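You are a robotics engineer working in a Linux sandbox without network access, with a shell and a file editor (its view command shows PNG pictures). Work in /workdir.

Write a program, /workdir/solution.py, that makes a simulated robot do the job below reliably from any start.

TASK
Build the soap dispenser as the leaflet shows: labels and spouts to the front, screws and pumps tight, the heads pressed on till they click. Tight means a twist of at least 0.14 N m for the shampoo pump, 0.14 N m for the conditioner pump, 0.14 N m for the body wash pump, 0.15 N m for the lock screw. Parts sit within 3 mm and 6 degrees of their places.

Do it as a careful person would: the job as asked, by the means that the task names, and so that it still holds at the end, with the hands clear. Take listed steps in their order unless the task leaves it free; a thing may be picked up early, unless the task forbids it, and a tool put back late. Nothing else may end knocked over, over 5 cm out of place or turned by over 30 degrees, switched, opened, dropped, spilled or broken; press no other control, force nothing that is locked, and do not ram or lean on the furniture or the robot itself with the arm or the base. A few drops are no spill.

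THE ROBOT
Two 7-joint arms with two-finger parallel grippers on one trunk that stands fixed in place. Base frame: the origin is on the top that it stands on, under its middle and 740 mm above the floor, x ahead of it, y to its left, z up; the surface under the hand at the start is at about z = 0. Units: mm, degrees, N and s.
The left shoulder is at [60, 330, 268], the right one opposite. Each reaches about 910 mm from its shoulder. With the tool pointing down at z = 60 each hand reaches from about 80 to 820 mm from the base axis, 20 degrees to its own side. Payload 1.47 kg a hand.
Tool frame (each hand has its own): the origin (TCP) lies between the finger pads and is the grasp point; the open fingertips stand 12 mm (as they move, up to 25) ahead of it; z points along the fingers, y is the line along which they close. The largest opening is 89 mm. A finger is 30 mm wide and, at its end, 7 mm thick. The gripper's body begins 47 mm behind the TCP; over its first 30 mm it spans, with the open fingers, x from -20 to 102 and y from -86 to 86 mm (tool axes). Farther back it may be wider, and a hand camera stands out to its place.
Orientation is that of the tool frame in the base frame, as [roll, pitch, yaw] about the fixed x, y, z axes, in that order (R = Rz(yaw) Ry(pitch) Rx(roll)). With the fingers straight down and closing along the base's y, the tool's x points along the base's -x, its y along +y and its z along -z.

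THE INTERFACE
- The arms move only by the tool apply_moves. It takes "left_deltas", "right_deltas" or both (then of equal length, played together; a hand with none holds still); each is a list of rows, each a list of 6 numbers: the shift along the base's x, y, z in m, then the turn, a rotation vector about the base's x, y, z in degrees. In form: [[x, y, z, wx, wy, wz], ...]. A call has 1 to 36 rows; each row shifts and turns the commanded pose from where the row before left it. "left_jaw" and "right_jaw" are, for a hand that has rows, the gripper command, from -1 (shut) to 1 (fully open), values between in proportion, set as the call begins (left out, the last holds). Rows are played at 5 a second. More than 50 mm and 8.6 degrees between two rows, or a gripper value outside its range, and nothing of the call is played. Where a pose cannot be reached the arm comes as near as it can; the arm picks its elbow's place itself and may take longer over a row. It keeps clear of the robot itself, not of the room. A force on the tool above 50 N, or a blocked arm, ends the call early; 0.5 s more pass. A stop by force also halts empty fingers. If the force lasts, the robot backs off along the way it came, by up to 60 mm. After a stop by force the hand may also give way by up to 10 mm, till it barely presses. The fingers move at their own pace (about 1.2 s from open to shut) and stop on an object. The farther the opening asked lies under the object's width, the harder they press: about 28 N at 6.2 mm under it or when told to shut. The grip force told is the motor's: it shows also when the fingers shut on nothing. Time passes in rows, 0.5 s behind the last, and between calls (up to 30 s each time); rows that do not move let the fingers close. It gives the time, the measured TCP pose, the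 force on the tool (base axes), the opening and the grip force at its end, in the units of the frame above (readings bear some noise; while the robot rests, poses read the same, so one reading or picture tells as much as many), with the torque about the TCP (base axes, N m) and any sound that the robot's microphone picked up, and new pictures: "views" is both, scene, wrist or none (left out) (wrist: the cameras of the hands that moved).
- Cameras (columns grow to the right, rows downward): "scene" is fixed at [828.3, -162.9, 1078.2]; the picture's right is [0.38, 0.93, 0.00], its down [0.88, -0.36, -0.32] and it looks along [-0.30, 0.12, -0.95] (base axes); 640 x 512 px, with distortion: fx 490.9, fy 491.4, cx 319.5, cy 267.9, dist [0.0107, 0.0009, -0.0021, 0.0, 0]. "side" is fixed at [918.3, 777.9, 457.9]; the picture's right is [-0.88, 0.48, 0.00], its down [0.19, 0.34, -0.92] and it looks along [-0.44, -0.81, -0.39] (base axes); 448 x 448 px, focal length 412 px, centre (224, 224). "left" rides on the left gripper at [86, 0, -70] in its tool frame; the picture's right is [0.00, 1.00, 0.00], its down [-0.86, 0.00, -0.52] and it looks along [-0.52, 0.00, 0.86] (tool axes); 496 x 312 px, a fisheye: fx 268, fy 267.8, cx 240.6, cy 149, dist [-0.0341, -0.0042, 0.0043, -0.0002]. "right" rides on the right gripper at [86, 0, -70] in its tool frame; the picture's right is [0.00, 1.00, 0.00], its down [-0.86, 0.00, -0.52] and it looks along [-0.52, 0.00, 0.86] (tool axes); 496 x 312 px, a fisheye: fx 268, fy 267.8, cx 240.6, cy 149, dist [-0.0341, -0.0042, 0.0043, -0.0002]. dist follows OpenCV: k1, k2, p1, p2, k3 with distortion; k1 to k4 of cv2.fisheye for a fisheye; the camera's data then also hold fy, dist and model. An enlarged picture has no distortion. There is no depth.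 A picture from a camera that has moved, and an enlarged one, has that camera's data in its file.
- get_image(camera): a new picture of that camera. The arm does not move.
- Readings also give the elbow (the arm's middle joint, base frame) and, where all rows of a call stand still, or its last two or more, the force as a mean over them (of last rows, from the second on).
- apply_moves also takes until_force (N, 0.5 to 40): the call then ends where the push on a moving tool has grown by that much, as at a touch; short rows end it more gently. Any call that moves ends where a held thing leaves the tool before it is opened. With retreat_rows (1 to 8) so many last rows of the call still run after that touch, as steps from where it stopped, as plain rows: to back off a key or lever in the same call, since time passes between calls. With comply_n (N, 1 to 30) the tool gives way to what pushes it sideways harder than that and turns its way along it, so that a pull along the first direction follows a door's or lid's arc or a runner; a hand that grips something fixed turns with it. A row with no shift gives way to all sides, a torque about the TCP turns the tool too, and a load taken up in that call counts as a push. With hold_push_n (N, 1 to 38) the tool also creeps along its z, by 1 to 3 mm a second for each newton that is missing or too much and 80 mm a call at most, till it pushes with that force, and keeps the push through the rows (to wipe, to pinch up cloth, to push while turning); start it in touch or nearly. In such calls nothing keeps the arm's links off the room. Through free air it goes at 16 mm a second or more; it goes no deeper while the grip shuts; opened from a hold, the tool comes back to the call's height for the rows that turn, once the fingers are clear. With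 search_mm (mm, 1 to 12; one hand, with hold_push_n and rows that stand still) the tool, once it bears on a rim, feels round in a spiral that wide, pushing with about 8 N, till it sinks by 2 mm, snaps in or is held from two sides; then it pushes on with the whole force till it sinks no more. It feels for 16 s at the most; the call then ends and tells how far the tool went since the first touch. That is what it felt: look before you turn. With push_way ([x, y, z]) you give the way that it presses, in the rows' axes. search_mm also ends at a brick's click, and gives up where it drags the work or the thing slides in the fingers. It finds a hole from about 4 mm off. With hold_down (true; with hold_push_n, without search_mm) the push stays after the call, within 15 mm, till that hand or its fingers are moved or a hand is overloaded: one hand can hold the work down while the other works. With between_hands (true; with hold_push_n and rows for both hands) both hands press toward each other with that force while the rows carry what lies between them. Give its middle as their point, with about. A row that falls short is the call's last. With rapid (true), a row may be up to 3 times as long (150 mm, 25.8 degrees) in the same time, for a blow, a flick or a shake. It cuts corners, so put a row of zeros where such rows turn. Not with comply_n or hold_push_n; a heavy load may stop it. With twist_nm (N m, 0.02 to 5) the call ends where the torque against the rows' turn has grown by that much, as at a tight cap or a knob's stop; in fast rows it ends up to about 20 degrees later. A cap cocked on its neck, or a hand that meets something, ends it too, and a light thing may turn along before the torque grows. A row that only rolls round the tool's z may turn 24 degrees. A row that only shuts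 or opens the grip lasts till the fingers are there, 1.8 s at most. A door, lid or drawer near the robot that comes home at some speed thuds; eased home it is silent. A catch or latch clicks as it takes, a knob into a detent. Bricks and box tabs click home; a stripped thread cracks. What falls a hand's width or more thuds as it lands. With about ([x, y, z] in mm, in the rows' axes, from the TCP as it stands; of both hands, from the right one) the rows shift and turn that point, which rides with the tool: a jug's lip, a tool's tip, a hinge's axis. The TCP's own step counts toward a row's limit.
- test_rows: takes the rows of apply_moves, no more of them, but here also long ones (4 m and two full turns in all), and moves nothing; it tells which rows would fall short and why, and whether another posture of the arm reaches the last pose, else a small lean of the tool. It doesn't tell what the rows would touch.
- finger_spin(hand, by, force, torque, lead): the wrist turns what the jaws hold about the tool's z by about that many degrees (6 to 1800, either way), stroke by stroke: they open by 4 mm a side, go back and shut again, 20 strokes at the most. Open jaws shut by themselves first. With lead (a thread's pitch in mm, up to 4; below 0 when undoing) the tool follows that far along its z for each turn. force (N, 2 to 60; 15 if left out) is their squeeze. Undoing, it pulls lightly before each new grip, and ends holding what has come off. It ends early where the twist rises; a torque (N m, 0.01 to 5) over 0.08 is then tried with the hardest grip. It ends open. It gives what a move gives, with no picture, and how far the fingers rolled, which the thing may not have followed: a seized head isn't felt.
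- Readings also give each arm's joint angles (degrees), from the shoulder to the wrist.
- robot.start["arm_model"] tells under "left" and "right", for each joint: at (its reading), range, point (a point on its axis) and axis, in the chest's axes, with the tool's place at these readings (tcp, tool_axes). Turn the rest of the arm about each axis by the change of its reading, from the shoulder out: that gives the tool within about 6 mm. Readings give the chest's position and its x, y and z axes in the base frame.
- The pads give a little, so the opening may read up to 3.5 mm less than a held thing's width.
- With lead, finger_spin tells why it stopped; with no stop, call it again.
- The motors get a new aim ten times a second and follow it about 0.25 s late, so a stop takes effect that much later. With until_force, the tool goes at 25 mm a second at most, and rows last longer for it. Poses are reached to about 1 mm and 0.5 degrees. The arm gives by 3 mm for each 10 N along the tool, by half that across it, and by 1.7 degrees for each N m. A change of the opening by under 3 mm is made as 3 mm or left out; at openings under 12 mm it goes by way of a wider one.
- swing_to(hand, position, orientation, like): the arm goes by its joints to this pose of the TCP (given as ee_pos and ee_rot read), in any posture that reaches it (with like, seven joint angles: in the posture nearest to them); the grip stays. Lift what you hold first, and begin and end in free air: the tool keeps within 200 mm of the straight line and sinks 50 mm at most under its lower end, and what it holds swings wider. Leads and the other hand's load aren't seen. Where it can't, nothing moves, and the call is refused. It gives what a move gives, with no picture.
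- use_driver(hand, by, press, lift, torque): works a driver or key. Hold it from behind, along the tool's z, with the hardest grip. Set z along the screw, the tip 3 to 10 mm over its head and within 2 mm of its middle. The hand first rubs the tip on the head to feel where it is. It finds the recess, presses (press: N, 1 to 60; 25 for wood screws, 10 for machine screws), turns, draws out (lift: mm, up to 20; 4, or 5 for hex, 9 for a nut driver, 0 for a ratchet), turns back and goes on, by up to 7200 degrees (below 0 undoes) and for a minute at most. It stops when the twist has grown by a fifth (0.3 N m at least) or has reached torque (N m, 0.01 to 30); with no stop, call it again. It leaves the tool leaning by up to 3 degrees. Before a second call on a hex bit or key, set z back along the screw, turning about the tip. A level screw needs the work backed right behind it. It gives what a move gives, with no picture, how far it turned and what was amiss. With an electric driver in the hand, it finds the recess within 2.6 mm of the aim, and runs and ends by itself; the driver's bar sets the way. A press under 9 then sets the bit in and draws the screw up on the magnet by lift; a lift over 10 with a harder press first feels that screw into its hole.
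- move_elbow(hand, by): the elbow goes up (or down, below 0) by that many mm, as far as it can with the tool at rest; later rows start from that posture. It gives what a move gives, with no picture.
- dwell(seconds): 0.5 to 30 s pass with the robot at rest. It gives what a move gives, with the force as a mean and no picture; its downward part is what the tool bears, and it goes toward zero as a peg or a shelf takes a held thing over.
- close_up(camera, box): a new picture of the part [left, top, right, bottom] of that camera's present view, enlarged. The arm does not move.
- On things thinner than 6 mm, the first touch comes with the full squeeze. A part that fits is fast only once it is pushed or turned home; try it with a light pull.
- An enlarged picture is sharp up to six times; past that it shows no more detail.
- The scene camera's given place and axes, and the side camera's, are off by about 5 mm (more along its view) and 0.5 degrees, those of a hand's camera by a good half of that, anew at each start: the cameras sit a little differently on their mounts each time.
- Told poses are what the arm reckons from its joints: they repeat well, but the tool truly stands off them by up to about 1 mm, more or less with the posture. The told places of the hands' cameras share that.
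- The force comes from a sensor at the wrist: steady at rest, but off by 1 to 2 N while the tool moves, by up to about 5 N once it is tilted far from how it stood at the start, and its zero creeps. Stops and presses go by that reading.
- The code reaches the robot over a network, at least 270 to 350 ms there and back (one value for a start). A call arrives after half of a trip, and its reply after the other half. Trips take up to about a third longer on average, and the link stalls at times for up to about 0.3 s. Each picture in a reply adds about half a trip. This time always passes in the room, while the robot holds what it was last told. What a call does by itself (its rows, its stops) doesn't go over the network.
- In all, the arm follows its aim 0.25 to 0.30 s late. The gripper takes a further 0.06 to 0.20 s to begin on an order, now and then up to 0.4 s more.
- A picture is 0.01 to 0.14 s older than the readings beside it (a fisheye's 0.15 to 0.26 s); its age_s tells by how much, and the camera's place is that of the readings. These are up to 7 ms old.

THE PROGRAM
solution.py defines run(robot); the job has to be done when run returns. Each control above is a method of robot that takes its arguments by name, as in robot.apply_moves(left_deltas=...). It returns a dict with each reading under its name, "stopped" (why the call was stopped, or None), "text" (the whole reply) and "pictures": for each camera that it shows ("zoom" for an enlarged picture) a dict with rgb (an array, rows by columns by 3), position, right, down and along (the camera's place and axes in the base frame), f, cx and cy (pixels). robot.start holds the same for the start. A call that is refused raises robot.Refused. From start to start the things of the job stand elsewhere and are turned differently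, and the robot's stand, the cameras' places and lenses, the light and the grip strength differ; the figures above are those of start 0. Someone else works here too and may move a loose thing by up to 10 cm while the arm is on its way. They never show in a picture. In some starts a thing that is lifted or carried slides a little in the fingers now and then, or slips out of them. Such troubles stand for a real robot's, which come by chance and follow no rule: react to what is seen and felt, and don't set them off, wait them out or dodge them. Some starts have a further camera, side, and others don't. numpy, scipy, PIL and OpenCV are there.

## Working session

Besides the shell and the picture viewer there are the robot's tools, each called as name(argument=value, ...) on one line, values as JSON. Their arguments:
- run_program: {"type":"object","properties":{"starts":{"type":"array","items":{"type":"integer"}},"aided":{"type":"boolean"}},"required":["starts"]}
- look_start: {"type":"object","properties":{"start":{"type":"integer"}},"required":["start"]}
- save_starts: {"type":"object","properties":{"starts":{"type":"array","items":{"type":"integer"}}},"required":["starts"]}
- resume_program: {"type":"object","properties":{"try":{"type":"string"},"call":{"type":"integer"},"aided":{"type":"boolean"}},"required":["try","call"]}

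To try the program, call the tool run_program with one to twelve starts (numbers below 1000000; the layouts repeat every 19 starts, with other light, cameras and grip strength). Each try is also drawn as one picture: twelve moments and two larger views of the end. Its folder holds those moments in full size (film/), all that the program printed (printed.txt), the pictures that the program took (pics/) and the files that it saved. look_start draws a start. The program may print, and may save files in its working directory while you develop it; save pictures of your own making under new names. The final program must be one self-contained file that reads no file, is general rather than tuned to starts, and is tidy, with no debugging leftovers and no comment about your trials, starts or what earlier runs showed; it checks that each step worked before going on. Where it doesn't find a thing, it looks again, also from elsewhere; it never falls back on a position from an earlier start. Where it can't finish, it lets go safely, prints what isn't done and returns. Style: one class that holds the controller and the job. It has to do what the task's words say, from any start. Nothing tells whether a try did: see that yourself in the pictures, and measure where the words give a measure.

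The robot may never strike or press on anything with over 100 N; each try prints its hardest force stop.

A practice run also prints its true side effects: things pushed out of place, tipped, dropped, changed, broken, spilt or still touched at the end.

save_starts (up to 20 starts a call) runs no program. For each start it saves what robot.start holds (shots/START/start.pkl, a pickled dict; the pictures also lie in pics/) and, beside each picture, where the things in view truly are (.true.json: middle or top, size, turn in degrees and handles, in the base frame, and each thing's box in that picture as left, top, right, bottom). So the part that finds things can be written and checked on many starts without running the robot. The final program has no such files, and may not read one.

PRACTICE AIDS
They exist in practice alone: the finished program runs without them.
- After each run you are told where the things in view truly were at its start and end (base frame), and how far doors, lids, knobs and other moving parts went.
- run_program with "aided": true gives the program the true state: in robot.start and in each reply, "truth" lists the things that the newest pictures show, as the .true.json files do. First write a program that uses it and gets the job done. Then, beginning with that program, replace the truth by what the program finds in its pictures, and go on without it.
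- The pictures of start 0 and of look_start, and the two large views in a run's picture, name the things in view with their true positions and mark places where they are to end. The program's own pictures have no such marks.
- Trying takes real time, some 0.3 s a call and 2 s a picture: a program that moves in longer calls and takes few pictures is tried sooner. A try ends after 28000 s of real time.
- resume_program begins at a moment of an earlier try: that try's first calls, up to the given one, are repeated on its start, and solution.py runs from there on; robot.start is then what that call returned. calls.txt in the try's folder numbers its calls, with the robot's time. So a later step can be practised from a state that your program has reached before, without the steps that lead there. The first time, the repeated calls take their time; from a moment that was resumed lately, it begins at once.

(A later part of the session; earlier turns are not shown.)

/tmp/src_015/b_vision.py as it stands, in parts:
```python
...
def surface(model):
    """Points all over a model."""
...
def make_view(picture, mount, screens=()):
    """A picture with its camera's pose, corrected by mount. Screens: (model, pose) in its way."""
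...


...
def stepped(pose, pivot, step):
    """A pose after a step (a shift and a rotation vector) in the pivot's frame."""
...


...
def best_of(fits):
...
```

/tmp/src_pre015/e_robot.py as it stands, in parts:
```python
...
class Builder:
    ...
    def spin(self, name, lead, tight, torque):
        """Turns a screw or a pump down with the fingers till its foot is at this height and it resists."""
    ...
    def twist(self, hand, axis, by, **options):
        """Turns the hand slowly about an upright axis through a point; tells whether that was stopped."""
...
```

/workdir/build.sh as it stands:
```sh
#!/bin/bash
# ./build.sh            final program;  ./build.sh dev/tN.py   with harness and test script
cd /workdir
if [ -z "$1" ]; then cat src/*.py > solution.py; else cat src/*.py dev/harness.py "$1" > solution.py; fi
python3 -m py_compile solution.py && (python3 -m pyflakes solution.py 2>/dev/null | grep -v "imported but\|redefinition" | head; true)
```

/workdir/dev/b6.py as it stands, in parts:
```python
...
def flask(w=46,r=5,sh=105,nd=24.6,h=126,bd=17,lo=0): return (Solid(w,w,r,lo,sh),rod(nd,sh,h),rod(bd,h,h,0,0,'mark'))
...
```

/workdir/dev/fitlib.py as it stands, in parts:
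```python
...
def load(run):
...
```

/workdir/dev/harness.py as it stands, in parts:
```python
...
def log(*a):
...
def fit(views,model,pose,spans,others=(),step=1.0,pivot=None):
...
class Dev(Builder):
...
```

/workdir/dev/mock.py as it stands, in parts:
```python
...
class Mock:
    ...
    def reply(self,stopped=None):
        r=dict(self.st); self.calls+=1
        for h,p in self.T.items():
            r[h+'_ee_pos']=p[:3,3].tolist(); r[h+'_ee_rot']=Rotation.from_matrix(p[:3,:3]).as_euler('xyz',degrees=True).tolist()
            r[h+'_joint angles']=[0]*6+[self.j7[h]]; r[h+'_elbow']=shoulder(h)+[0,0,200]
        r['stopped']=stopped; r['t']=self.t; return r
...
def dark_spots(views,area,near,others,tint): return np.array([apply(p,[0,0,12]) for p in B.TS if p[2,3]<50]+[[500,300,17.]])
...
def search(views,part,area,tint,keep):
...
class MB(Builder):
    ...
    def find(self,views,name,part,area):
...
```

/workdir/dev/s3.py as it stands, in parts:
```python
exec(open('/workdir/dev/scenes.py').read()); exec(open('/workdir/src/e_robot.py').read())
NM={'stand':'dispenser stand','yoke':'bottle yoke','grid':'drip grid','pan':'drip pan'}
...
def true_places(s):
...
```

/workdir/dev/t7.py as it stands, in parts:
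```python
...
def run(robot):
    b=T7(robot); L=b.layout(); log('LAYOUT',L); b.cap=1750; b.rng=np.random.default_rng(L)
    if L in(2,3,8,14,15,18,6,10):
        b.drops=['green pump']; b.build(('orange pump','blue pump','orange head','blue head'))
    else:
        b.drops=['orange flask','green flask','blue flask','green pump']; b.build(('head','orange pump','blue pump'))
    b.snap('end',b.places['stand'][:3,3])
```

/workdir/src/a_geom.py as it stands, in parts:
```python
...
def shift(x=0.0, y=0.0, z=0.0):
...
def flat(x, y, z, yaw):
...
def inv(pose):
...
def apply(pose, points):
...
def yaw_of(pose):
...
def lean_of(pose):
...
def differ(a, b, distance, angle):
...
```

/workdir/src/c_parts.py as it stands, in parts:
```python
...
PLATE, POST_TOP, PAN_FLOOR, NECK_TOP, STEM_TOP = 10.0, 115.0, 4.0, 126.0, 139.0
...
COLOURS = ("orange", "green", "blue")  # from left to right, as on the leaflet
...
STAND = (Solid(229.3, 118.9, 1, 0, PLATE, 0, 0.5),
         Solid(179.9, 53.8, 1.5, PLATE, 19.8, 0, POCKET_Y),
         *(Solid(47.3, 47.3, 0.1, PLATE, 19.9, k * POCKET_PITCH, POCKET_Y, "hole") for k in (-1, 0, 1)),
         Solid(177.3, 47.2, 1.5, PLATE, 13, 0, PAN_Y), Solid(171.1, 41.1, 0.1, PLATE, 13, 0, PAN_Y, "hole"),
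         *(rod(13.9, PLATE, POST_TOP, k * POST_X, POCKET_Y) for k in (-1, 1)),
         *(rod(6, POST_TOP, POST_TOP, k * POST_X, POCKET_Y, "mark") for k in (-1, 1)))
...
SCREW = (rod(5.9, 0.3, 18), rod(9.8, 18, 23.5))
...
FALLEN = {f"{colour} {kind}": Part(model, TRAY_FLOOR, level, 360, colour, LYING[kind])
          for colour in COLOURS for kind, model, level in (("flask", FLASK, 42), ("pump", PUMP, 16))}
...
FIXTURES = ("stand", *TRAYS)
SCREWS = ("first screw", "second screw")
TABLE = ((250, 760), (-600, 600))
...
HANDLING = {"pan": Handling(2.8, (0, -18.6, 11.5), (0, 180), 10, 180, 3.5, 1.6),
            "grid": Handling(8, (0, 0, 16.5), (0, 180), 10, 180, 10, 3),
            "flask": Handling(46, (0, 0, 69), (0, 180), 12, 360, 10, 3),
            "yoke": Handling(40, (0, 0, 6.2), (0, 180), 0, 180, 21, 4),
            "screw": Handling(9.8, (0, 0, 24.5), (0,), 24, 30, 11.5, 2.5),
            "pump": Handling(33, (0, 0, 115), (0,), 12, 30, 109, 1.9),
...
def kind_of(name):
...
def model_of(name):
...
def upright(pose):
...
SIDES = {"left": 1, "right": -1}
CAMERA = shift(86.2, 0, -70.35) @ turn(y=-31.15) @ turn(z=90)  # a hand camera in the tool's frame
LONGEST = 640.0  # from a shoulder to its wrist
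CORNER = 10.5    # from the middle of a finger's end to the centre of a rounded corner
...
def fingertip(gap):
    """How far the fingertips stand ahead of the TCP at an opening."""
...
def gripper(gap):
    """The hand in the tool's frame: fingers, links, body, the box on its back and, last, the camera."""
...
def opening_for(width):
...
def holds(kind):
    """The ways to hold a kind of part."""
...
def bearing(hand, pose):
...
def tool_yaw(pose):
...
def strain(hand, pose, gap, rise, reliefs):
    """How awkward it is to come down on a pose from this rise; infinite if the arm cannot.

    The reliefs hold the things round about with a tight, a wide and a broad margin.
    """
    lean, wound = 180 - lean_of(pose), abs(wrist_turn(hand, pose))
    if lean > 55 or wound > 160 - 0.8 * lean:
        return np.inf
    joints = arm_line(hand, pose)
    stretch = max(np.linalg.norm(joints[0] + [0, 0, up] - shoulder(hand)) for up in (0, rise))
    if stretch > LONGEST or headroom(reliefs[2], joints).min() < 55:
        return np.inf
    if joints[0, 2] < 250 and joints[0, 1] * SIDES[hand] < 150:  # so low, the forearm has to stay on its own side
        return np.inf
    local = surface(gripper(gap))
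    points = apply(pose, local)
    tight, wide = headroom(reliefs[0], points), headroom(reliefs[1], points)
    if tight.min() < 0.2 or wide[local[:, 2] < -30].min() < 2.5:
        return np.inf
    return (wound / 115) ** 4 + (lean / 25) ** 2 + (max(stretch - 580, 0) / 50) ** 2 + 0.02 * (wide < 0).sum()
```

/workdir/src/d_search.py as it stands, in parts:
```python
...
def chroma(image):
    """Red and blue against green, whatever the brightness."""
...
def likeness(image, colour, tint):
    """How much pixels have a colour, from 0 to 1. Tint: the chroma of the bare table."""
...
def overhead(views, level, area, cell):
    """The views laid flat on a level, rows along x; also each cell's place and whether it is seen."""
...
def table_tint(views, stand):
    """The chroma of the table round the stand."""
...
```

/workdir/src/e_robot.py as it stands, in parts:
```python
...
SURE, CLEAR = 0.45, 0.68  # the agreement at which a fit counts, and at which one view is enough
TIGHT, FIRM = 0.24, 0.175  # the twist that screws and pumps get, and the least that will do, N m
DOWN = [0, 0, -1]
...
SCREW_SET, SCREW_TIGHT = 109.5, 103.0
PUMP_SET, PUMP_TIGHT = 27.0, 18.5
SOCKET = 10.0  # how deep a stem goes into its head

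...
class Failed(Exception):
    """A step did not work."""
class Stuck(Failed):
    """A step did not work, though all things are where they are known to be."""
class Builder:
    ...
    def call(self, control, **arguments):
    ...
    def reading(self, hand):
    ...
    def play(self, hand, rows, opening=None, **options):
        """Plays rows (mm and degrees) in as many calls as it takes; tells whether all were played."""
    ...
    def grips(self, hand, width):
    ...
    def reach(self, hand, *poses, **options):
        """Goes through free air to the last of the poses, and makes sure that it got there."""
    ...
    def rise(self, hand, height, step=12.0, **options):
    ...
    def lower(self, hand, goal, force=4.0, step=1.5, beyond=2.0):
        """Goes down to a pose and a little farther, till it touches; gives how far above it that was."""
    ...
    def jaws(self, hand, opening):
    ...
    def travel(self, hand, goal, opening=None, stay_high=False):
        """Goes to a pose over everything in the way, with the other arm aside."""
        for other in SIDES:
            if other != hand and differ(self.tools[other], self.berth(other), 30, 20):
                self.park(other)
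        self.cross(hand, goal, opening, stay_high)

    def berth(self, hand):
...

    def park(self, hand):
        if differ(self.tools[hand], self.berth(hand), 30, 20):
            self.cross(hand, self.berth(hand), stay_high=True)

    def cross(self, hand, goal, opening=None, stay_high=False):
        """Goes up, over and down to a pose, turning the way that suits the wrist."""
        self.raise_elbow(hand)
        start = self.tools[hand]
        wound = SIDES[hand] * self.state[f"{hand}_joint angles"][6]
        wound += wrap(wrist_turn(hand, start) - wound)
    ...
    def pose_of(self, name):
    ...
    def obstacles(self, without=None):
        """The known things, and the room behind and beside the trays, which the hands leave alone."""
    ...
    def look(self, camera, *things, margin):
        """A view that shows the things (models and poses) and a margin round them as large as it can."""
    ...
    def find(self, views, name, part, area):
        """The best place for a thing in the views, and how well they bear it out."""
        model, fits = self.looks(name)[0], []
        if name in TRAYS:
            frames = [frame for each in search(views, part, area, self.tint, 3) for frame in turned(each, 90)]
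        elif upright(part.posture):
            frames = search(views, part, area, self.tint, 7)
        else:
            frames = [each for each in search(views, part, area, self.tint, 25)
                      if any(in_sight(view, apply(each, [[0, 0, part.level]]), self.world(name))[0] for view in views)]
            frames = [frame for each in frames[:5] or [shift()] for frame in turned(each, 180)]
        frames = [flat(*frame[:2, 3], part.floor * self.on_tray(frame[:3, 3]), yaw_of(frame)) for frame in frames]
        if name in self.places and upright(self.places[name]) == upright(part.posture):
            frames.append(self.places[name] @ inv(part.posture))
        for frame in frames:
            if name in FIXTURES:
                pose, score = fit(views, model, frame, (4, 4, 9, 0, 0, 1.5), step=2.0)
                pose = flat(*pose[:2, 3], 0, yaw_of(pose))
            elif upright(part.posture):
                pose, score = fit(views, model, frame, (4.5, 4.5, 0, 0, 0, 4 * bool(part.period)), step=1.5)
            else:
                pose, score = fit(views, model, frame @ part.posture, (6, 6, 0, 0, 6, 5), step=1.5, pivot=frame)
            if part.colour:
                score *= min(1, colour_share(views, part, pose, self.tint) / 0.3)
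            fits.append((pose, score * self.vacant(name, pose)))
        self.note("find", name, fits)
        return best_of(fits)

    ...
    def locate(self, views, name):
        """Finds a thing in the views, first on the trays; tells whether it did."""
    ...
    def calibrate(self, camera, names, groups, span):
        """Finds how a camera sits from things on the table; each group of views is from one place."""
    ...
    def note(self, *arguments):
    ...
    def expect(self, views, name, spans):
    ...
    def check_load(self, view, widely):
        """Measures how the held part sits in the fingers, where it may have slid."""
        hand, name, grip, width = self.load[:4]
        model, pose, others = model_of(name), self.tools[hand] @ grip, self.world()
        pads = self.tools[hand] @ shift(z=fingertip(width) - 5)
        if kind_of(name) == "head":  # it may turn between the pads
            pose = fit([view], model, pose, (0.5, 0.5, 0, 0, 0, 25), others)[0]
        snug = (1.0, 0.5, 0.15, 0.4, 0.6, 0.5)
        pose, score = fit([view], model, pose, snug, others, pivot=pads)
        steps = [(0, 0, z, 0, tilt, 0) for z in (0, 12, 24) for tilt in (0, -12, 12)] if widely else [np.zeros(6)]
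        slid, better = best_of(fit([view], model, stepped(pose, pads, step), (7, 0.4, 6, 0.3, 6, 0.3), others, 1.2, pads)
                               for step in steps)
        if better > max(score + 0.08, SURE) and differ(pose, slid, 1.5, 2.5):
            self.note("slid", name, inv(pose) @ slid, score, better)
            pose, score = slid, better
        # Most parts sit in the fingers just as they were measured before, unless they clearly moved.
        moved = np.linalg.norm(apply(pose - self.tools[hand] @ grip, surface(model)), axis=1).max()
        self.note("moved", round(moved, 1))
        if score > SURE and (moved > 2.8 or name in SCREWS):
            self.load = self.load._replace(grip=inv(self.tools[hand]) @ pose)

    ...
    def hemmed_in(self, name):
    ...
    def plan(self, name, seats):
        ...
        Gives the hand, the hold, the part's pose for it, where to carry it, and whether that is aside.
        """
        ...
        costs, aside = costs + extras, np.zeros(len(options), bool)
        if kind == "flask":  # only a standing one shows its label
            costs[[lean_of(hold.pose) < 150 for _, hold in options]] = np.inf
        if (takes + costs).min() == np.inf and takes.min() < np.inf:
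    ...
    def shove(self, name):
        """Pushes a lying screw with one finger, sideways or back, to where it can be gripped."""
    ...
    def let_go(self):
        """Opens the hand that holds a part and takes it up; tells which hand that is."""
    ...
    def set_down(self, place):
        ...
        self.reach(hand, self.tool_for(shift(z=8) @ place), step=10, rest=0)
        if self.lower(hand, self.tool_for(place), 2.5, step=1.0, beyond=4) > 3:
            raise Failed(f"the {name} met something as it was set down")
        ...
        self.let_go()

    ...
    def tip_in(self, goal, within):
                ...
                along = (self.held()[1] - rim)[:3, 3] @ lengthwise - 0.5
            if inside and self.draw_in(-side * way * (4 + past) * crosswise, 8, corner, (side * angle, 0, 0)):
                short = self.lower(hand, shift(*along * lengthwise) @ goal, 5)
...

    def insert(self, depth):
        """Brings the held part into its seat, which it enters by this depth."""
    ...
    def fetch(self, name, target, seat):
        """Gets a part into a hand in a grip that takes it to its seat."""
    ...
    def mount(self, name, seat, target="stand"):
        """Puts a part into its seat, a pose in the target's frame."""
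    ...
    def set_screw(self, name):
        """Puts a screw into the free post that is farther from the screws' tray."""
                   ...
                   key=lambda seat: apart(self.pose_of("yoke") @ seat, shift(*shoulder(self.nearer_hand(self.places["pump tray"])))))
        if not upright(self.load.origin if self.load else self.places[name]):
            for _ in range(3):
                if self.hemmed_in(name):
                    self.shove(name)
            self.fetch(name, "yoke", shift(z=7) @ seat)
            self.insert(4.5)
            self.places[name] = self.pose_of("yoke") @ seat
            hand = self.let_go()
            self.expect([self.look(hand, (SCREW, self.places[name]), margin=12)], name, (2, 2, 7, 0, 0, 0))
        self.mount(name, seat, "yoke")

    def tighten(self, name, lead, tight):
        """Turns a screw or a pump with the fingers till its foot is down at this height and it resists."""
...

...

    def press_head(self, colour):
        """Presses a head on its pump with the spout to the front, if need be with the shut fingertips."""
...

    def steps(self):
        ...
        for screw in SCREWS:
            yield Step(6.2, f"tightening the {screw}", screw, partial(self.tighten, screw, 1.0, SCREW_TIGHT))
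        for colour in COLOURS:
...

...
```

```bash
cd /workdir; cat > dev/fl.py <<'E'
exec(open('/workdir/dev/s3.py').read().split("if __name__")[0])
import json,re
def pic(run,n):
    j=json.load(open(f'/workdir/runs/{run}/pics/{n:03}_zoom.json')); j['rgb']=cv2.imread(f'/workdir/runs/{run}/pics/{n:03}_zoom.png')[...,::-1].copy(); return j
def triples(run):
    ns=[int(f[-12:-9]) for f in sorted(glob.glob(f'/workdir/runs/{run}/pics/*_zoom.png'))]
    ns=[n for n in ns if json.load(open(f'/workdir/runs/{run}/pics/{n:03}_zoom.json'))['position'][2]>700]
    return [n for n in ns if n+1 in ns and n+2 in ns and n-1 not in ns or n+1 in ns and n+2 in ns and n+3 not in ns and n-1 in ns]
def setup(run,s):
    t=triples(run); b=Builder.__new__(Builder); b.places={}; b.mounted={}; b.load=None; b.tint=None; b.mounts={}; b.note=lambda *a:None; TP=true_places(s)
    V=[make_view(pic(run,n),np.eye(4)) for n in range(t[0],t[0]+3)]; [b.locate(V,n) for n in FIXTURES]; b.calibrate('scene',FIXTURES,[V],9); R=b.places['stand']; b.tint=table_tint(V,R)
    C=TP['stand']@inv(R); M=inv(V[0]['told'])@C@V[0]['pose']; b.places=dict(TP)
    return b,M,t
if __name__=='__main__':
  import pickle
  out={}
  for run in ('016_start96','016_start106','016_start95','016_start107'):
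    b,M,t=setup(run,int(run[9:])%19); print(run,t); out[run]=(b.places,b.tint,M,t)
    print([ (m[1],m[2][:4],m[3]) for l in open(f'/workdir/runs/{run}/log.txt') if (m:=re.search(r'\[(\d+) \d+\] +TRUE (.*) flask (.*tilt [789]\d)',l))][:14])
  pickle.dump(out,open('/tmp/fl.pkl','wb'))
E
OMP_NUM_THREADS=1 python3 dev/fl.py | sed 's/\.0//g' | cut -c1-900
```

```text
016_start96 [6, 108, 128, 165, 257, 276, 294, 296, 300, 302]
[('81', 'sham', '[419, 310, 27] 18 tilt 90'), ('130', 'cond', '[434, -68, 28] -159 tilt 90'), ('149', 'cond', '[434, -69, 48] -159 tilt 90'), ('150', 'cond', '[433, -68, 48] -159 tilt 90'), ('151', 'cond', '[376, -47, 64] -134 tilt 91'), ('153', 'cond', '[376, -46, 32] -137 tilt 91'), ('154', 'cond', '[376, -47, 24] -125 tilt 91'), ('155', 'cond', '[375, -47, 23] -90 tilt 90'), ('168', 'cond', '[376, -47, 23] -88 tilt 90'), ('169', 'cond', '[376, -47, 42] -90 tilt 90'), ('170', 'cond', '[376, -47, 43] -113 tilt 90'), ('215', 'body', '[504, -141, 28] -83 tilt 90')]
016_start106 [5, 167, 186, 222, 251]
[('134', 'sham', '[502, -233, 36] 0 tilt 90'), ('184', 'cond', '[543, 8, 39] -107 tilt 75'), ('185', 'cond', '[537, 6, 39] -107 tilt 75'), ('186', 'cond', '[535, 6, 39] -107 tilt 76'), ('187', 'cond', '[529, 5, 38] -107 tilt 76'), ('188', 'cond', '[520, 5, 38] -107 tilt 76'), ('189', 'cond', '[519, 5, 38] -107 tilt 76'), ('190', 'cond', '[518, 5, 38] -107 tilt 76'), ('191', 'cond', '[517, 5, 38] -107 tilt 76'), ('192', 'cond', '[501, 7, 37] -107 tilt 76'), ('206', 'cond', '[501, 6, 57] -107 tilt 76'), ('225', 'cond', '[501, 6, 74] -110 tilt 84'), ('227', 'cond', '[501, 5, 42] -110 tilt 84'), ('229', 'cond', '[502, 6, 67] -110 tilt 84')]
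016_start95 [6, 44, 117, 185, 276, 287, 374, 484]
[('92', 'sham', '[564, -302, 27] 1 tilt 90'), ('110', 'sham', '[564, -302, 46] 2 tilt 90'), ('111', 'sham', '[564, -302, 47] 2 tilt 90'), ('152', 'cond', '[474, -161, 29] -97 tilt 97'), ('172', 'cond', '[475, -161, 50] -95 tilt 97'), ('173', 'cond', '[359, -75, 63] -86 tilt 91'), ('175', 'cond', '[360, -77, 32] 143 tilt 90'), ('176', 'cond', '[359, -77, 23] 173 tilt 90'), ('190', 'cond', '[359, -78, 43] 63 tilt 90'), ('267', 'body', '[360, -75, 63] -61 tilt 92'), ('269', 'body', '[361, -74, 31] -53 tilt 92'), ('270', 'body', '[361, -74, 25] -53 tilt 92'), ('271', 'body', '[361, -76, 23] -89 tilt 90'), ('282', 'body', '[362, -76, 23] -1 tilt 90')]
016_start107 [7, 105, 167, 247, 331]
[('80', 'sham', '[497, -138, 23] 11 tilt 90'), ('98', 'sham', '[497, -138, 43] 32 tilt 90'), ('155', 'cond', '[473, -120, 63] 142 tilt 91'), ('157', 'cond', '[474, -121, 31] 127 tilt 90'), ('158', 'cond', '[474, -120, 23] 125 tilt 90'), ('171', 'cond', '[474, -120, 43] -2 tilt 90'), ('228', 'body', '[474, -120, 64] -108 tilt 90'), ('230', 'body', '[474, -120, 31] -110 tilt 90'), ('231', 'body', '[475, -120, 24] -106 tilt 90'), ('232', 'body', '[475, -120, 23] 180 tilt 90'), ('244', 'body', '[475, -119, 43] 50 tilt 90')]
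```

```bash
cd /workdir; cat > /tmp/fl2.py <<'E'
exec(open('/workdir/dev/fl.py').read().split("if __name__=='__main__':\n  import")[0])
import pickle; D=pickle.load(open('/tmp/fl.pkl','rb'))
CASES=[('016_start96',108,'orange',(419,310)),('016_start96',165,'green',(434,-68)),('016_start96',257,'blue',(504,-141)),('016_start106',167,'orange',(502,-233)),('016_start106',222,'green',(517,5)),('016_start95',117,'orange',(564,-302)),('016_start95',185,'green',(474,-161)),('016_start107',105,'orange',(497,-138))]
ims=[]
for run,n,c,xy in CASES:
    places,tint,M,t=D[run]; V=[make_view(pic(run,k),M) for k in range(n,n+3)]
    b=Builder.__new__(Builder); b.places=dict(places); b.mounted={}; b.load=None; b.tint=tint; name=c+' flask'; F=[]
    b.note=lambda w,n,f:F.extend(f)
    b.find(V,name,FALLEN[name],TABLE)
    S=search(V,FALLEN[name],TABLE,tint,25)
    print(run,c,'search',[int(np.linalg.norm(p[:2,3]-xy)) for p in S[:12]],'fits',[(int(np.linalg.norm(apply(p,[0,0,63])[:2]-xy)),round(float(s),2)) for p,s in F])
    im,pl,seen=overhead(V,40,((xy[0]-110,xy[0]+110),(xy[1]-110,xy[1]+110)),1.0); lk=likeness(im,c,tint)
    ims.append(np.vstack([im[...,::-1],np.dstack([lk*255]*3)]))
cv2.imwrite('/tmp/m1.png',np.hstack(ims))
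E
OMP_NUM_THREADS=1 python3 /tmp/fl2.py
```

```text
016_start96 orange search [53, 56, 69, 58, 43, 39, 71, 50, 26, 212, 32, 19] fits [(49, 0.17), (35, 0.29), (34, 0.11), (57, 0.0), (17, 0.14), (37, 0.0), (204, 0.13), (211, 0.05), (23, 0.3), (39, 0.37)]
016_start96 green search [12, 20, 17, 41, 52, 27, 19, 31, 33, 52, 35, 47] fits [(23, 0.72), (3, 0.77), (10, 0.54), (25, 0.51), (21, 0.14), (16, 0.33), (47, 0.08), (48, 0.0), (42, 0.41), (64, 0.0)]
016_start96 blue search [275, 84, 330, 262, 279, 121, 368, 138, 541, 333, 255, 100] fits [(271, 0.4), (279, 0.33), (91, 0.32), (76, 0.38), (330, 0.41), (334, 0.35), (128, 0.31), (112, 0.28), (357, 0.47), (376, 0.46)]
016_start106 orange search [11, 25, 27, 21, 23, 606, 652, 23, 627, 590, 17, 40] fits [(19, 0.33), (7, 0.45), (28, 0.32), (29, 0.27), (33, 0.18), (26, 0.4), (3, 0.37), (21, 0.29), (33, 0.36), (27, 0.33)]
016_start106 green search [14, 6, 30, 15, 28, 56, 61, 28, 55, 23, 46, 19] fits [(2, 0.52), (22, 0.48), (5, 0.42), (21, 0.12), (11, 0.39), (31, 0.0), (10, 0.35), (25, 0.08), (44, 0.0), (23, 0.48)]
016_start95 orange search [9, 655, 638, 7, 683, 619, 19, 25, 33, 20, 26, 621] fits [(1, 0.83), (21, 0.32), (13, 0.39), (5, 0.53), (25, 0.36), (20, 0.14), (16, 0.5), (27, 0.19), (40, 0.0), (23, 0.15)]
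016_start95 green search [9, 525, 541, 558, 344, 566, 197, 369, 42, 121, 235, 16] fits [(2, 0.65), (20, 0.73), (337, 0.0), (354, 0.0), (566, 0.0), (570, 0.33), (189, 0.0), (206, 0.0), (376, 0.0), (352, 0.0)]
016_start107 orange search [10, 18, 17, 34, 447, 36, 57, 465, 50, 431, 490, 23] fits [(0, 0.73), (20, 0.66), (8, 0.36), (28, 0.28), (7, 0.35), (22, 0.33), (25, 0.35), (36, 0.05), (50, 0.0), (29, 0.36)][ WARN:0@51.312] global loadsave.cpp:1063 imwrite_ Unsupported depth image for selected encoder is fallbacked to CV_8U.
```

View /tmp/m1.png

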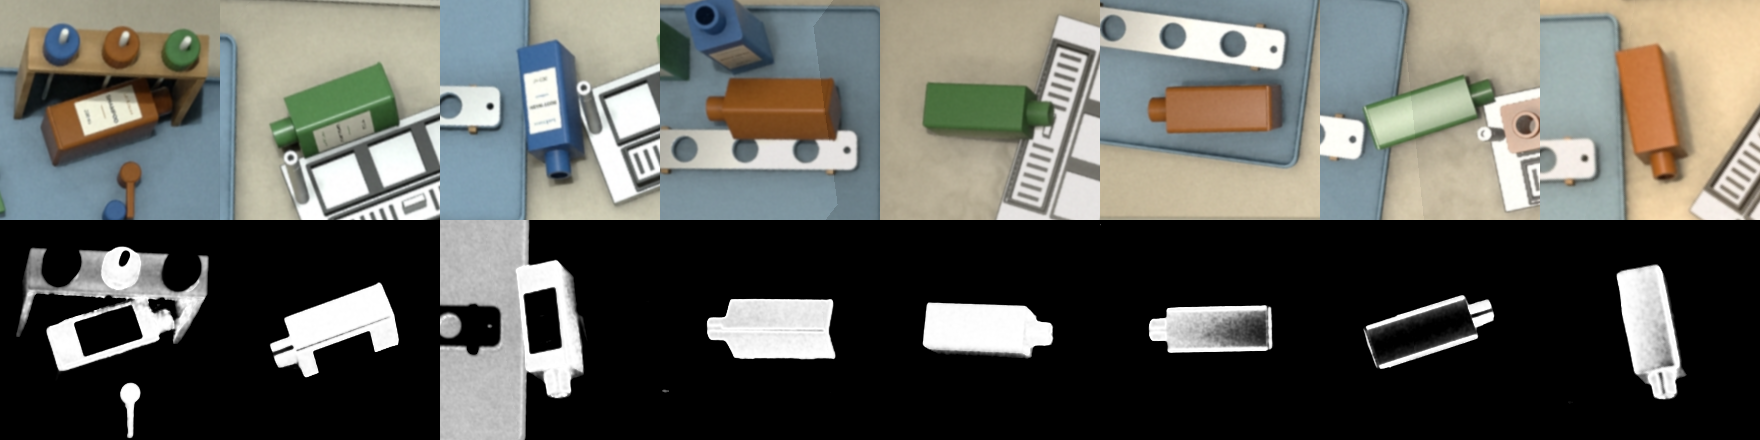

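```bash
cd /workdir; cp -r src /tmp/src_016; python3 - <<'E'
import re
def sub(f,a,b):
    s=open(f).read(); assert s.count(a)==1,(a,s.count(a)); open(f,'w').write(s.replace(a,b))
D='src/d_search.py'; R='src/e_robot.py'; C='src/c_parts.py'
sub(D,'''    if part.colour:
        spread = 6 if upright(part.posture) else part.level / 2.5
        best *= cv2.GaussianBlur(likeness(image, part.colour, tint), (0, 0), spread / cell) + 0.2
''','''    if part.colour and upright(part.posture):
        best *= cv2.GaussianBlur(likeness(image, part.colour, tint), (0, 0), 6 / cell) + 0.2
    elif part.colour:  # a label or a glare may cover most of a lying part
        disc = cv2.getStructuringElement(cv2.MORPH_ELLIPSE, (round(part.level / cell) | 1,) * 2)
        colour = cv2.morphologyEx(likeness(image, part.colour, tint) ** 4, cv2.MORPH_CLOSE, disc)
        best *= cv2.GaussianBlur(colour, (0, 0), part.level / 2.5 / cell) + 0.05
''')
# wrist
sub(C,'''    local = surface(gripper(gap))
    points = apply(pose, local)
''','''    forearm = (joints[0] - joints[-1]) / np.linalg.norm(joints[0] - joints[-1])
    if forearm[2] * (forearm @ pose[:3, 2]) - pose[2, 2] < 0.15 * np.linalg.norm(forearm[:2]):  # the wrist would flip over
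        return np.inf
    local = surface(gripper(gap))
    points = apply(pose, local)
''')
sub(C,'''LONGEST = 640.0''','''POSTURE = [0, -30, -20, 125, -10, 82, 10]  # the joint angles of an arm that waits aside
LONGEST = 640.0''')
sub(R,'''            self.cross(hand, self.berth(hand), stay_high=True)

''','''            self.cross(hand, self.berth(hand), stay_high=True)
        if np.abs(np.subtract(self.state[f"{hand}_joint angles"], POSTURE)).max() > 110:
            self.call("swing_to", hand=hand, position=self.state[f"{hand}_ee_pos"],
                      orientation=self.state[f"{hand}_ee_rot"], like=POSTURE)
            self.tools[hand] = self.reading(hand)

''')
sub(R,'''            if other != hand and differ(self.tools[other], self.berth(other), 30, 20):
                self.park(other)''','''            if other != hand:
                self.park(other)''')
sub(R,'''    def park(self, hand):
''','''    def park(self, hand):
        """Takes a hand aside, and unwinds its arm if that has flipped over."""
''')
# held parts
sub(R,'''        pads = self.tools[hand] @ shift(z=fingertip(width) - 5)
        if kind_of(name) == "head":  # it may turn between the pads
            pose = fit([view], model, pose, (0.5, 0.5, 0, 0, 0, 25), others)[0]
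        snug = (1.0, 0.5, 0.15, 0.4, 0.6, 0.5)
        pose, score = fit([view], model, pose, snug, others, pivot=pads)
        steps = [(0, 0, z, 0, tilt, 0) for z in (0, 12, 24) for tilt in (0, -12, 12)] if widely else [np.zeros(6)]
        slid, better = best_of(fit([view], model, stepped(pose, pads, step), (7, 0.4, 6, 0.3, 6, 0.3), others, 1.2, pads)
                               for step in steps)
        if better > max(score + 0.08, SURE) and differ(pose, slid, 1.5, 2.5):
''','''        pads = flat(*apply(self.tools[hand], [0, 0, fingertip(width) - 5]), tool_yaw(self.tools[hand]))
        if kind_of(name) == "head":  # it may turn between the pads
            pose = fit([view], model, pose, (0.5, 0.5, 0, 0, 0, 25), others)[0]
        snug = (1.0, 0.5, 0.15, 0.4, 0.6, 0.5)
        pose, score = fit([view], model, pose, snug, others, pivot=pads)
        steps = [(0, 0, z, 0, tilt, 0) for z in (0, -12, -24) for tilt in (0, -12, 12)] if widely else [np.zeros(6)]
        slid, better = best_of(fit([view], model, stepped(pose, pads, step), (2, 0.4, 6, 0.3, 6, 0.3), others, 1.2, pads)
                               for step in steps)
        if name not in SCREWS and better > max(score + 0.08, CLEAR) and differ(pose, slid, 1.5, 2.5):
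''')
sub(R,'''        if kind == "flask":  # only a standing one shows its label
            costs[[lean_of(hold.pose) < 150 for _, hold in options]] = np.inf''','''        if kind != "pump":  # a lying flask or screw is first stood up
            costs[[lean_of(hold.pose) < 155 for _, hold in options]] = np.inf''')
sub(R,'-side * way * (4 + past) * crosswise','-side * way * (3.2 + past) * crosswise')
sub(C,'(0,), 24, 30, 11.5, 2.5)','(0,), 24, 30, 11.5, 3.5)')
sub(R,'''        if not upright(self.load.origin if self.load else self.places[name]):
            for _ in range(3):
                if self.hemmed_in(name):
                    self.shove(name)
            self.fetch(name, "yoke", shift(z=7) @ seat)
            self.insert(4.5)
            self.places[name] = self.pose_of("yoke") @ seat
            hand = self.let_go()
            self.expect([self.look(hand, (SCREW, self.places[name]), margin=12)], name, (2, 2, 7, 0, 0, 0))
        self.mount(name, seat, "yoke")
''','''        for _ in range(3):
            if self.hemmed_in(name) and not upright(self.places[name]):
                self.shove(name)
        self.mount(name, seat, "yoke")
''')
s=open(R).read(); a=s.index('    def tighten('); b=s.index('    def press_head(')
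s=s[:a]+'''    def spin(self, hand, left, first):
        """Turns a pump that has so far left to go, gently at first; tells whether it resists the twist."""
        stopped = self.call("finger_spin", hand=hand, by=1150, lead=float(np.clip(left / 3, 0.1, PUMP_LEAD)),
                            force=15 if first else 60, torque=TIGHT)["stopped"] or ""
        self.tools[hand] = self.reading(hand)
        reached = re.search(r"about ([\\d.]+) N m", stopped)
        return float(reached[1]) >= FIRM if reached else "torque asked" in stopped

    def wring(self, hand, left, first):
        """Turns a screw that has so far left to go, stroke by stroke; tells whether it resists the twist."""
        width, back = HANDLING["screw"].width, [(0, 0, 0, 0, 0, 20)] * 11
        self.play(hand, back[:5])
        for _ in range(min(round(left / SCREW_LEAD * 360 / 220) + 3, 8)):
            self.jaws(hand, 0)
            if not self.grips(hand, width):
                raise Failed("the fingers did not close on the screw")
            down = SCREW_LEAD * 20 / 360 * (left > 0)
            firm = not self.play(hand, [(0, 0, -down, 0, 0, -20)] * 11, twist_nm=FIRM)
            if firm:  # and on till the pads slip on the head
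                self.play(hand, [(0, 0, 0, 0, 0, -8)] * 4, twist_nm=FIRM)
                return True
            left -= 11 * down
            self.jaws(hand, opening_for(width))
            self.play(hand, back)
        return False

    def tighten(self, name, tight, twist):
        """Turns a screw or a pump with the fingers till its foot is down at this height and it resists."""
        hold = min(holds(kind_of(name)), key=lambda each: each.pose[2, 2])
        pose, reliefs, firm = self.pose_of(name), self.reliefs(name), False
        hand = min(SIDES, key=lambda side: strain(side, flat(*pose[:3, 3], bearing(side, pose)) @ hold.pose,
                                                  hold.opening, 30, reliefs))
        for count in range(6):
            self.mounted[name] = flat(*self.mounted[name][:3, 3], bearing(hand, pose) - yaw_of(self.places["stand"]))
            self.travel(hand, shift(z=45) @ self.pose_of(name) @ hold.pose, hold.opening)
            self.expect([self.look(hand, (STAND, self.places["stand"]), margin=10)], "stand", (6, 6, 0, 0, 0, 3))
            self.expect([self.look(hand, (model_of(name)[1:], self.pose_of(name)), margin=12)], name, (0.5, 0.5, 6, 0, 0, 0))
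            left = self.mounted[name][2, 3] - tight
            self.note("left", name, round(left, 1), firm)
            if firm and left < 2.5:
                self.mounted[name][2, 3] = tight
                return
            tool = shift(z=max(-left, 0)) @ self.pose_of(name) @ hold.pose
            self.reach(hand, shift(z=40) @ tool, shift(z=30) @ tool, rest=0)
            if self.lower(hand, tool, step=4, beyond=0) > 3:
                raise Failed(f"the fingers met something over the {name}")
            firm = twist(hand, left, count == 0)
            self.mounted[name][2, 3] = max(tight, self.mounted[name][2, 3] + self.tools[hand][2, 3] - tool[2, 3])
            self.jaws(hand, hold.opening)
            self.rise(hand, 45)
        raise Stuck(f"the {name} does not turn tight")

    def fit_screw(self, name):
        """Turns a screw tight in its post."""
        if name not in self.mounted:
            self.set_screw(name)
        self.tighten(name, SCREW_TIGHT, self.wring)

    def fit_pump(self, colour):
        """Screws a pump into its flask."""
        name = f"{colour} pump"
        if name not in self.mounted:
            self.mount(name, shift(z=PUMP_SET - PLATE), f"{colour} flask")
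        self.tighten(name, PUMP_TIGHT, self.spin)

'''+s[b:]
s=s.replace('partial(self.tighten, screw, 1.0, SCREW_TIGHT)','partial(self.fasten, screw)').replace('def fit_screw(self, name):','def fasten(self, name):')
s=s.replace('''SOCKET = 10.0''','''SCREW_LEAD, PUMP_LEAD = 1.0, 3.0
SOCKET = 10.0''').replace('TIGHT, FIRM = 0.24, 0.175','TIGHT, FIRM = 0.24, 0.18')
open(R,'w').write(s)
E
OMP_NUM_THREADS=1 python3 /tmp/fl2.py 2>&1 | cut -c1-250
```

```text
[ WARN:0@46.540] global loadsave.cpp:1063 imwrite_ Unsupported depth image for selected encoder is fallbacked to CV_8U.
016_start96 orange search [11, 15, 17, 27, 27, 31, 53, 39, 56, 32, 18, 42] fits [(5, 0.6), (20, 0.38), (8, 0.5), (23, 0.26), (29, 0.34), (8, 0.32), (16, 0.24), (37, 0.0), (27, 0.16), (10, 0.35)]
016_start96 green search [12, 20, 17, 41, 52, 27, 19, 33, 31, 52, 17, 45] fits [(23, 0.72), (3, 0.77), (10, 0.54), (25, 0.51), (21, 0.14), (16, 0.33), (47, 0.08), (48, 0.0), (42, 0.41), (64, 0.0)]
016_start96 blue search [12, 13, 37, 16, 30, 36, 53, 84, 330, 362, 121, 262] fits [(21, 0.43), (2, 0.48), (11, 0.4), (26, 0.29), (31, 0.35), (50, 0.01), (25, 0.13), (8, 0.34), (41, 0.21), (21, 0.34)]
016_start106 orange search [11, 21, 27, 21, 11, 23, 17, 608, 27, 627, 27, 40] fits [(19, 0.33), (7, 0.45), (32, 0.37), (28, 0.36), (33, 0.18), (26, 0.4), (3, 0.37), (21, 0.29), (12, 0.36), (13, 0.31)]
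016_start106 green search [14, 6, 30, 25, 54, 46, 23, 41, 17, 19, 59, 55] fits [(2, 0.52), (22, 0.48), (5, 0.42), (21, 0.12), (11, 0.39), (31, 0.0), (16, 0.63), (35, 0.0), (60, 0.0), (63, 0.0)]
016_start95 orange search [9, 25, 7, 41, 19, 20, 655, 639, 33, 26, 39, 22] fits [(1, 0.83), (21, 0.32), (16, 0.5), (27, 0.19), (13, 0.39), (5, 0.53), (47, 0.0), (27, 0.47), (25, 0.36), (20, 0.14)]
016_start95 green search [9, 16, 26, 35, 25, 43, 21, 12, 541, 36, 47, 27] fits [(2, 0.65), (20, 0.73), (18, 0.22), (2, 0.5), (19, 0.5), (30, 0.0), (19, 0.36), (42, 0.0), (18, 0.07), (31, 0.0)]
016_start107 orange search [10, 18, 34, 17, 36, 447, 50, 23, 57, 462, 6, 46] fits [(0, 0.73), (20, 0.66), (8, 0.36), (28, 0.28), (25, 0.36), (36, 0.04), (7, 0.35), (22, 0.33), (50, 0.0), (29, 0.36)]
```

```bash
cd /workdir; python3 - <<'E'
def sub(f,a,b):
    s=open(f).read(); assert s.count(a)==1,(a,s.count(a)); open(f,'w').write(s.replace(a,b))
R='src/e_robot.py'
sub(R,'2.5, step=1.0, beyond=4) > 3:','2.5, step=1.0, beyond=4) > 6:')
E
cat > dev/t8.py <<'E'
@guarded
def run(robot):
    b=Dev(robot); LOUD[0]=True
    b.park('left'); b.park('right')
    for rows in([(0,0,-.05,0,0,20)]*5,[(0,0,0,0,0,-20)]*11,[(0,0,0,0.1,0,23)]*9,[(0,0,0,0,0,-22)]*4):
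        try: b.play('right',rows,twist_nm=.18)
        except robot.Refused as e: log('REFUSED',e)
    h='right'
    for like in([-145,-26,82,99,-154,-85,151],[-104,41,107,100,142,-93,-137],[-170,25,170,125,0,80,10]):
        try:
            b.call('swing_to',hand=h,position=b.state[h+'_ee_pos'],orientation=b.state[h+'_ee_rot'],like=like); b.tools[h]=b.reading(h)
            b.park(h); b.rise(h,-10)
        except robot.Refused as e: log('REFUSED',e)
E
./build.sh dev/t8.py
```

```text
(no output)
```

run_program(starts=[0], aided=true)

```text
start 0: the program ran to its end; ended at 61 s after 17 calls; force stops 0; side effects: none; picture: runs/017_start0/film.png
truly, at the start (base frame, mm): dispenser stand middle [496.0, 10.0, 58.0], turned 102.0 degrees; shampoo flask middle [408.0, -251.0, 67.0], turned 83.0 degrees; body wash flask middle [397.0, -335.0, 67.0], turned 83.0 degrees; conditioner flask middle [386.0, -419.0, 67.0], turned 83.0 degrees; drip grid middle [553.0, 265.0, 16.0], turned 93.0 degrees; bottle yoke middle [491.0, -347.0, 17.0], turned 83.0 degrees; drip pan middle [566.0, -357.0, 11.0], turned 83.0 degrees; shampoo pump middle [392.0, 298.0, 81.0], turned 93.0 degrees; body wash pump middle [395.0, 242.0, 81.0], turned 93.0 degrees; conditioner pump middle [390.0, 354.0, 81.0], turned 93.0 degrees; shampoo pump head middle [474.0, 366.0, 13.0], turned -175.0 degrees; conditioner pump head middle [488.0, 217.0, 13.0], turned 93.0 degrees; lock screw middle [603.0, 349.0, 16.0], turned 93.0 degrees; body wash pump head middle [486.0, 277.0, 13.0], turned 93.0 degrees; lock screw middle [605.0, 305.0, 16.0], turned 93.0 degrees; pump tray middle [497.0, 302.0, 58.0], turned 93.0 degrees
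truly, at the end (base frame, mm): dispenser stand middle [496.0, 10.0, 58.0], turned 102.0 degrees; shampoo flask middle [408.0, -251.0, 67.0], turned 83.0 degrees; body wash flask middle [397.0, -335.0, 67.0], turned 83.0 degrees; conditioner flask middle [386.0, -419.0, 67.0], turned 83.0 degrees; drip grid middle [553.0, 265.0, 16.0], turned 93.0 degrees; bottle yoke middle [491.0, -347.0, 17.0], turned 83.0 degrees; drip pan middle [566.0, -357.0, 11.0], turned 83.0 degrees; shampoo pump middle [392.0, 298.0, 81.0], turned 93.0 degrees; body wash pump middle [395.0, 242.0, 81.0], turned 93.0 degrees; conditioner pump middle [390.0, 354.0, 81.0], turned 93.0 degrees; shampoo pump head middle [474.0, 366.0, 13.0], turned -175.0 degrees; conditioner pump head middle [488.0, 217.0, 13.0], turned 93.0 degrees; lock screw middle [603.0, 349.0, 16.0], turned 93.0 degrees; body wash pump head middle [486.0, 277.0, 13.0], turned 93.0 degrees; lock screw middle [605.0, 305.0, 16.0], turned 93.0 degrees; guest towel middle [256.0, 535.0, 24.0], its own corners [[373.0, 495.0, 7.0], [357.0, 599.0, 7.0], [149.0, 599.0, 25.0], [131.0, 475.0, 49.0]], 26% lying open
.2 -0.3 -0.3] T [0.03 0.03 0.  ] gap 88.9 0.0 J [21, -39, -41, 124, -25, 88, -62]  
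[8 63]     r 4 {'twist_nm': 0.18} t26 [ 331.1 -539.9  329.6] y-39 l0.6 F [ 0.1 -0.2 -0.2] T [0.03 0.02 0.01] gap 88.9 0.0 J [-1, -30, -28, 125, -14, 83, 15]  
[9 79]     r swing_to {'hand': 'right', 'position': [331.1, -539.9, 329.6], 'orientation': [-179.7, 0.5, -39.1], 'like': [-145, -26, 82, 99, -154, -85, 151]} t32 [ 331.1 -539.9  329.7] y-39 l0.6 F [ 0.3 -0.3  0. ] T [0.04 0.04 0.  ] gap 88.9 0.0 J [-148, -30, 81, 98, -150, -88, 148]  
[9 79]       TEXT 
[10 94]     r swing_to {'hand': 'right', 'position': [331.1, -539.9, 329.7], 'orientation': [-179.7, 0.5, -39.0], 'like': [0, -30, -20, 125, -10, 82, 10]} t37 [ 331.3 -539.3  329.6] y-39 l0.7 F [0.2 0.2 0.3] T [-0.01  0.02  0.  ] gap 88.9 0.0 J [-4, -30, -26, 125, -12, 83, 14]  
[10 94]       TEXT 
[11 97]     r 1  t38 [ 330.8 -539.9  320.2] y-39 l0.7 F [ 0.2 -0.2  0. ] T [0.03 0.03 0.01] gap 88.9 0.1 J [-4, -30, -26, 126, -12, 82, 14]  
[12 116]     r swing_to {'hand': 'right', 'position': [330.8, -539.9, 320.2], 'orientation': [-179.6, 0.6, -39.0], 'like': [-104, 41, 107, 100, 142, -93, -137]} t45 [ 330.8 -540.   320.6] y-39 l0.4 F [ 0.2 -0.4 -0.2] T [0.07 0.03 0.  ] gap 88.9 0.1 J [-104, 41, 106, 102, 141, -92, -136]  
[12 116]       TEXT 
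[13 131]     r swing_to {'hand': 'right', 'position': [330.8, -540.0, 320.6], 'orientation': [-179.8, 0.4, -39.0], 'like': [0, -30, -20, 125, -10, 82, 10]} t50 [ 330.3 -540.4  320.2] y-39 l0.7 F [ 0.1 -0.1 -0.1] T [0.02 0.01 0.  ] gap 88.9 0.1 J [-7, -29, -24, 126, -11, 82, 12]  
[13 131]       TEXT 
[14 133]     r 1  t51 [ 330.8 -540.2  310.5] y-39 l0.6 F [ 0.2 -0.4  0.1] T [0.07 0.03 0.01] gap 88.9 0.1 J [-7, -29, -24, 128, -12, 80, 12]  
[15 144]     r swing_to {'hand': 'right', 'position': [330.8, -540.2, 310.5], 'orientation': [-179.8, 0.6, -38.9], 'like': [-170, 25, 170, 125, 0, 80, 10]} t55 [ 330.7 -539.8  310.2] y-39 l0.7 F [-0.2  0.1 -0.8] T [ 0.   -0.02 -0.01] gap 88.9 0.0 J [-152, 44, 134, 126, -29, 88, 31]  
[15 144]       TEXT 
[16 155]     r swing_to {'hand': 'right', 'position': [330.7, -539.8, 310.2], 'orientation': [-179.9, 0.7, -38.8], 'like': [0, -30, -20, 125, -10, 82, 10]} t59 [ 330.9 -540.3  310.3] y-39 l0.6 F [-0.1 -0.3 -0.2] T [ 0.05 -0.02  0.  ] gap 88.9 0.0 J [-7, -29, -24, 128, -12, 80, 13]  
[16 155]       TEXT 
[17 158]     r 1  t60 [ 330.4 -539.9  300.1] y-39 l0.9 F [ 0.2 -0.1 -0.1] T [0.02 0.03 0.  ] gap 88.9 0.0 J [-7, -29, -25, 130, -12, 78, 12]
```

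```bash
cd /workdir; head -12 runs/017_start0/log.txt | cut -c1-260
```

```text
[1 3]       TRUE screw [([603.0, 349.0, 16.0], 0), ([605.0, 305.0, 16.0], 0)]
[1 3]     l move_elbow {'hand': 'left', 'by': 100} t1 [435.2 158.  286.8] y180 l0.1 F [-0.1 -0.1  0.1] T [ 0.02 -0.01  0.  ] gap 88.9 0.0 J [73, -18, -43, 120, -12, 74, -144]  
[2 17]     l 30  t8 [330.1 538.5 330.2] y38 l0.2 F [ 0.  -0.1 -0.2] T [ 0.02 -0.01  0.  ] gap 88.9 0.1 J [0, -32, -28, 125, -14, 83, 15]  
[3 21]     r move_elbow {'hand': 'right', 'by': 100} t9 [ 433.8 -161.8  303.1] y180 l0.1 F [0. 0. 0.] T [0. 0. 0.] gap 88.9 0.1 J [74, -19, -43, 118, -13, 76, -144]  
[4 37]     r 30  t16 [ 331.1 -540.1  330. ] y-38 l0.1 F [ 0.2  0.  -0.3] T [0.   0.04 0.  ] gap 88.9 0.0 J [0, -31, -29, 125, -14, 83, 15]  
[5 43]     r 5 {'twist_nm': 0.18} t18 [ 331.3 -539.8  329.6] y62 l0.3 F [ 0.  -0.2 -0.1] T [0.03 0.   0.  ] gap 88.9 0.1 J [25, -42, -43, 124, -28, 89, -72]  
[6 51]     r 11 {'twist_nm': 0.18} t21 [ 331.1 -539.7  329.4] y202 l0.0 F [-0.1 -0.2 -0.3] T [ 0.03 -0.02  0.  ] gap 88.9 0.1 J [-26, -27, -9, 126, -4, 81, 124]  
[7 58]     r 9 {'twist_nm': 0.18} t24 [ 331.3 -539.6  329.3] y49 l0.5 F [ 0.2 -0.3 -0.3] T [0.03 0.03 0.  ] gap 88.9 0.0 J [21, -39, -41, 124, -25, 88, -62]  
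[8 63]     r 4 {'twist_nm': 0.18} t26 [ 331.1 -539.9  329.6] y-39 l0.6 F [ 0.1 -0.2 -0.2] T [0.03 0.02 0.01] gap 88.9 0.0 J [-1, -30, -28, 125, -14, 83, 15]  
[9 79]     r swing_to {'hand': 'right', 'position': [331.1, -539.9, 329.6], 'orientation': [-179.7, 0.5, -39.1], 'like': [-145, -26, 82, 99, -154, -85, 151]} t32 [ 331.1 -539.9  329.7] y-39 l0.6 F [ 0.3 -0.3  0. ] T [0.04 0.04 0.  ] gap 88.9 0.0 J [-148, -30, 
[9 79]       TEXT 
[10 94]     r swing_to {'hand': 'right', 'position': [331.1, -539.9, 329.7], 'orientation': [-179.7, 0.5, -39.0], 'like': [0, -30, -20, 125, -10, 82, 10]} t37 [ 331.3 -539.3  329.6] y-39 l0.7 F [0.2 0.2 0.3] T [-0.01  0.02  0.  ] gap 88.9 0.0 J [-4, -30, -26, 
```

```bash
cd /workdir; sed -i "s/r\[h+'_joint angles'\]=\[0\]\*6+/r[h+'_joint angles']=POSTURE[:6]+/" dev/mock.py; cat > /tmp/ds.py <<'E'
exec(open('/workdir/dev/fl.py').read().split("if __name__=='__main__':\n  import")[0])
for run,xy in (('016_start113',(438,-197)),('016_start109',(0,0)),('016_start110',(0,0))):
    b,M,t=setup(run,int(run[9:])%19); print(run,t)
    for k in('pan','grid','yoke','orange flask','green flask','blue flask'): del b.places[k]
    b.mounted={'yoke':shift(0,20,115),'pan':shift(0,-34,10),'grid':shift(0,-34,14),**{c+' flask':shift((k-1)*62,20,10) for k,c in enumerate(COLOURS)}}
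    n=t[-2]; V=[make_view(pic(run,k),M) for k in range(n,n+3)]
    image,places,seen=overhead(V,17,TABLE,1.0)
    sp=dark_spots(V,TABLE,np.array([500,0,3000.]),b.obstacles(),b.tint)
    light = np.log(image.mean(2) + 10)
    dark = cv2.morphologyEx(light, cv2.MORPH_BLACKHAT, cv2.getStructuringElement(cv2.MORPH_ELLIPSE, (21, 21)))
    grey = np.exp(-((chroma(image) - np.float32(b.tint)) ** 2).sum(2) / 0.5 ** 2)
    dark = cv2.GaussianBlur(dark * grey, (0, 0), 3.0) * seen
    print([(int(p[0]),int(p[1]),round(float(dark[int(p[0]-250),int(p[1]+600)]),2)) for p in sp[:12]])
    im=np.clip(image[...,::-1],0,255).astype(np.uint8).copy()
    for i,p in enumerate(sp[:15]): cv2.putText(im,str(i),(int(p[1]+606),int(p[0]-250)),0,.5,(0,0,255),1); cv2.circle(im,(int(p[1]+600),int(p[0]-250)),9,(0,0,255),1)
    cv2.imwrite(f'/tmp/ds_{run}.png',im)
E
OMP_NUM_THREADS=1 python3 /tmp/ds.py;  python3 mont.py /tmp/m1.png 1 1.0 /tmp/ds_016_start113.png /tmp/ds_016_start109.png
```

```text
016_start113 [7, 175, 239, 277, 278, 307]
[(759, -503, 1.03), (448, -199, 0.97), (746, -562, 1.0), (641, -96, 0.76), (654, -116, 0.75), (759, -485, 0.65), (403, 299, 0.6), (745, -490, 0.6), (577, -128, 0.49), (596, -116, 0.48), (557, -160, 0.42), (525, -189, 0.41)]
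016_start109 [6, 186, 291, 292, 321, 375, 376, 405]
[(638, 296, 0.99), (641, -451, 0.9), (643, -432, 0.85), (642, 265, 0.83), (517, -29, 0.69), (397, -110, 0.52), (415, -100, 0.47), (383, -96, 0.43), (390, -87, 0.42), (498, -54, 0.42), (446, -83, 0.41), (421, -78, 0.39)]
016_start110 [7, 175, 271, 272, 301, 356, 359, 386, 501]
[(740, 238, 1.04), (738, 257, 1.0), (621, -116, 0.61), (549, -55, 0.48), (562, -64, 0.47), (606, -94, 0.47), (491, -43, 0.45), (500, -49, 0.45), (509, -54, 0.44), (740, -132, 0.43), (740, -177, 0.43), (517, -61, 0.42)]
```

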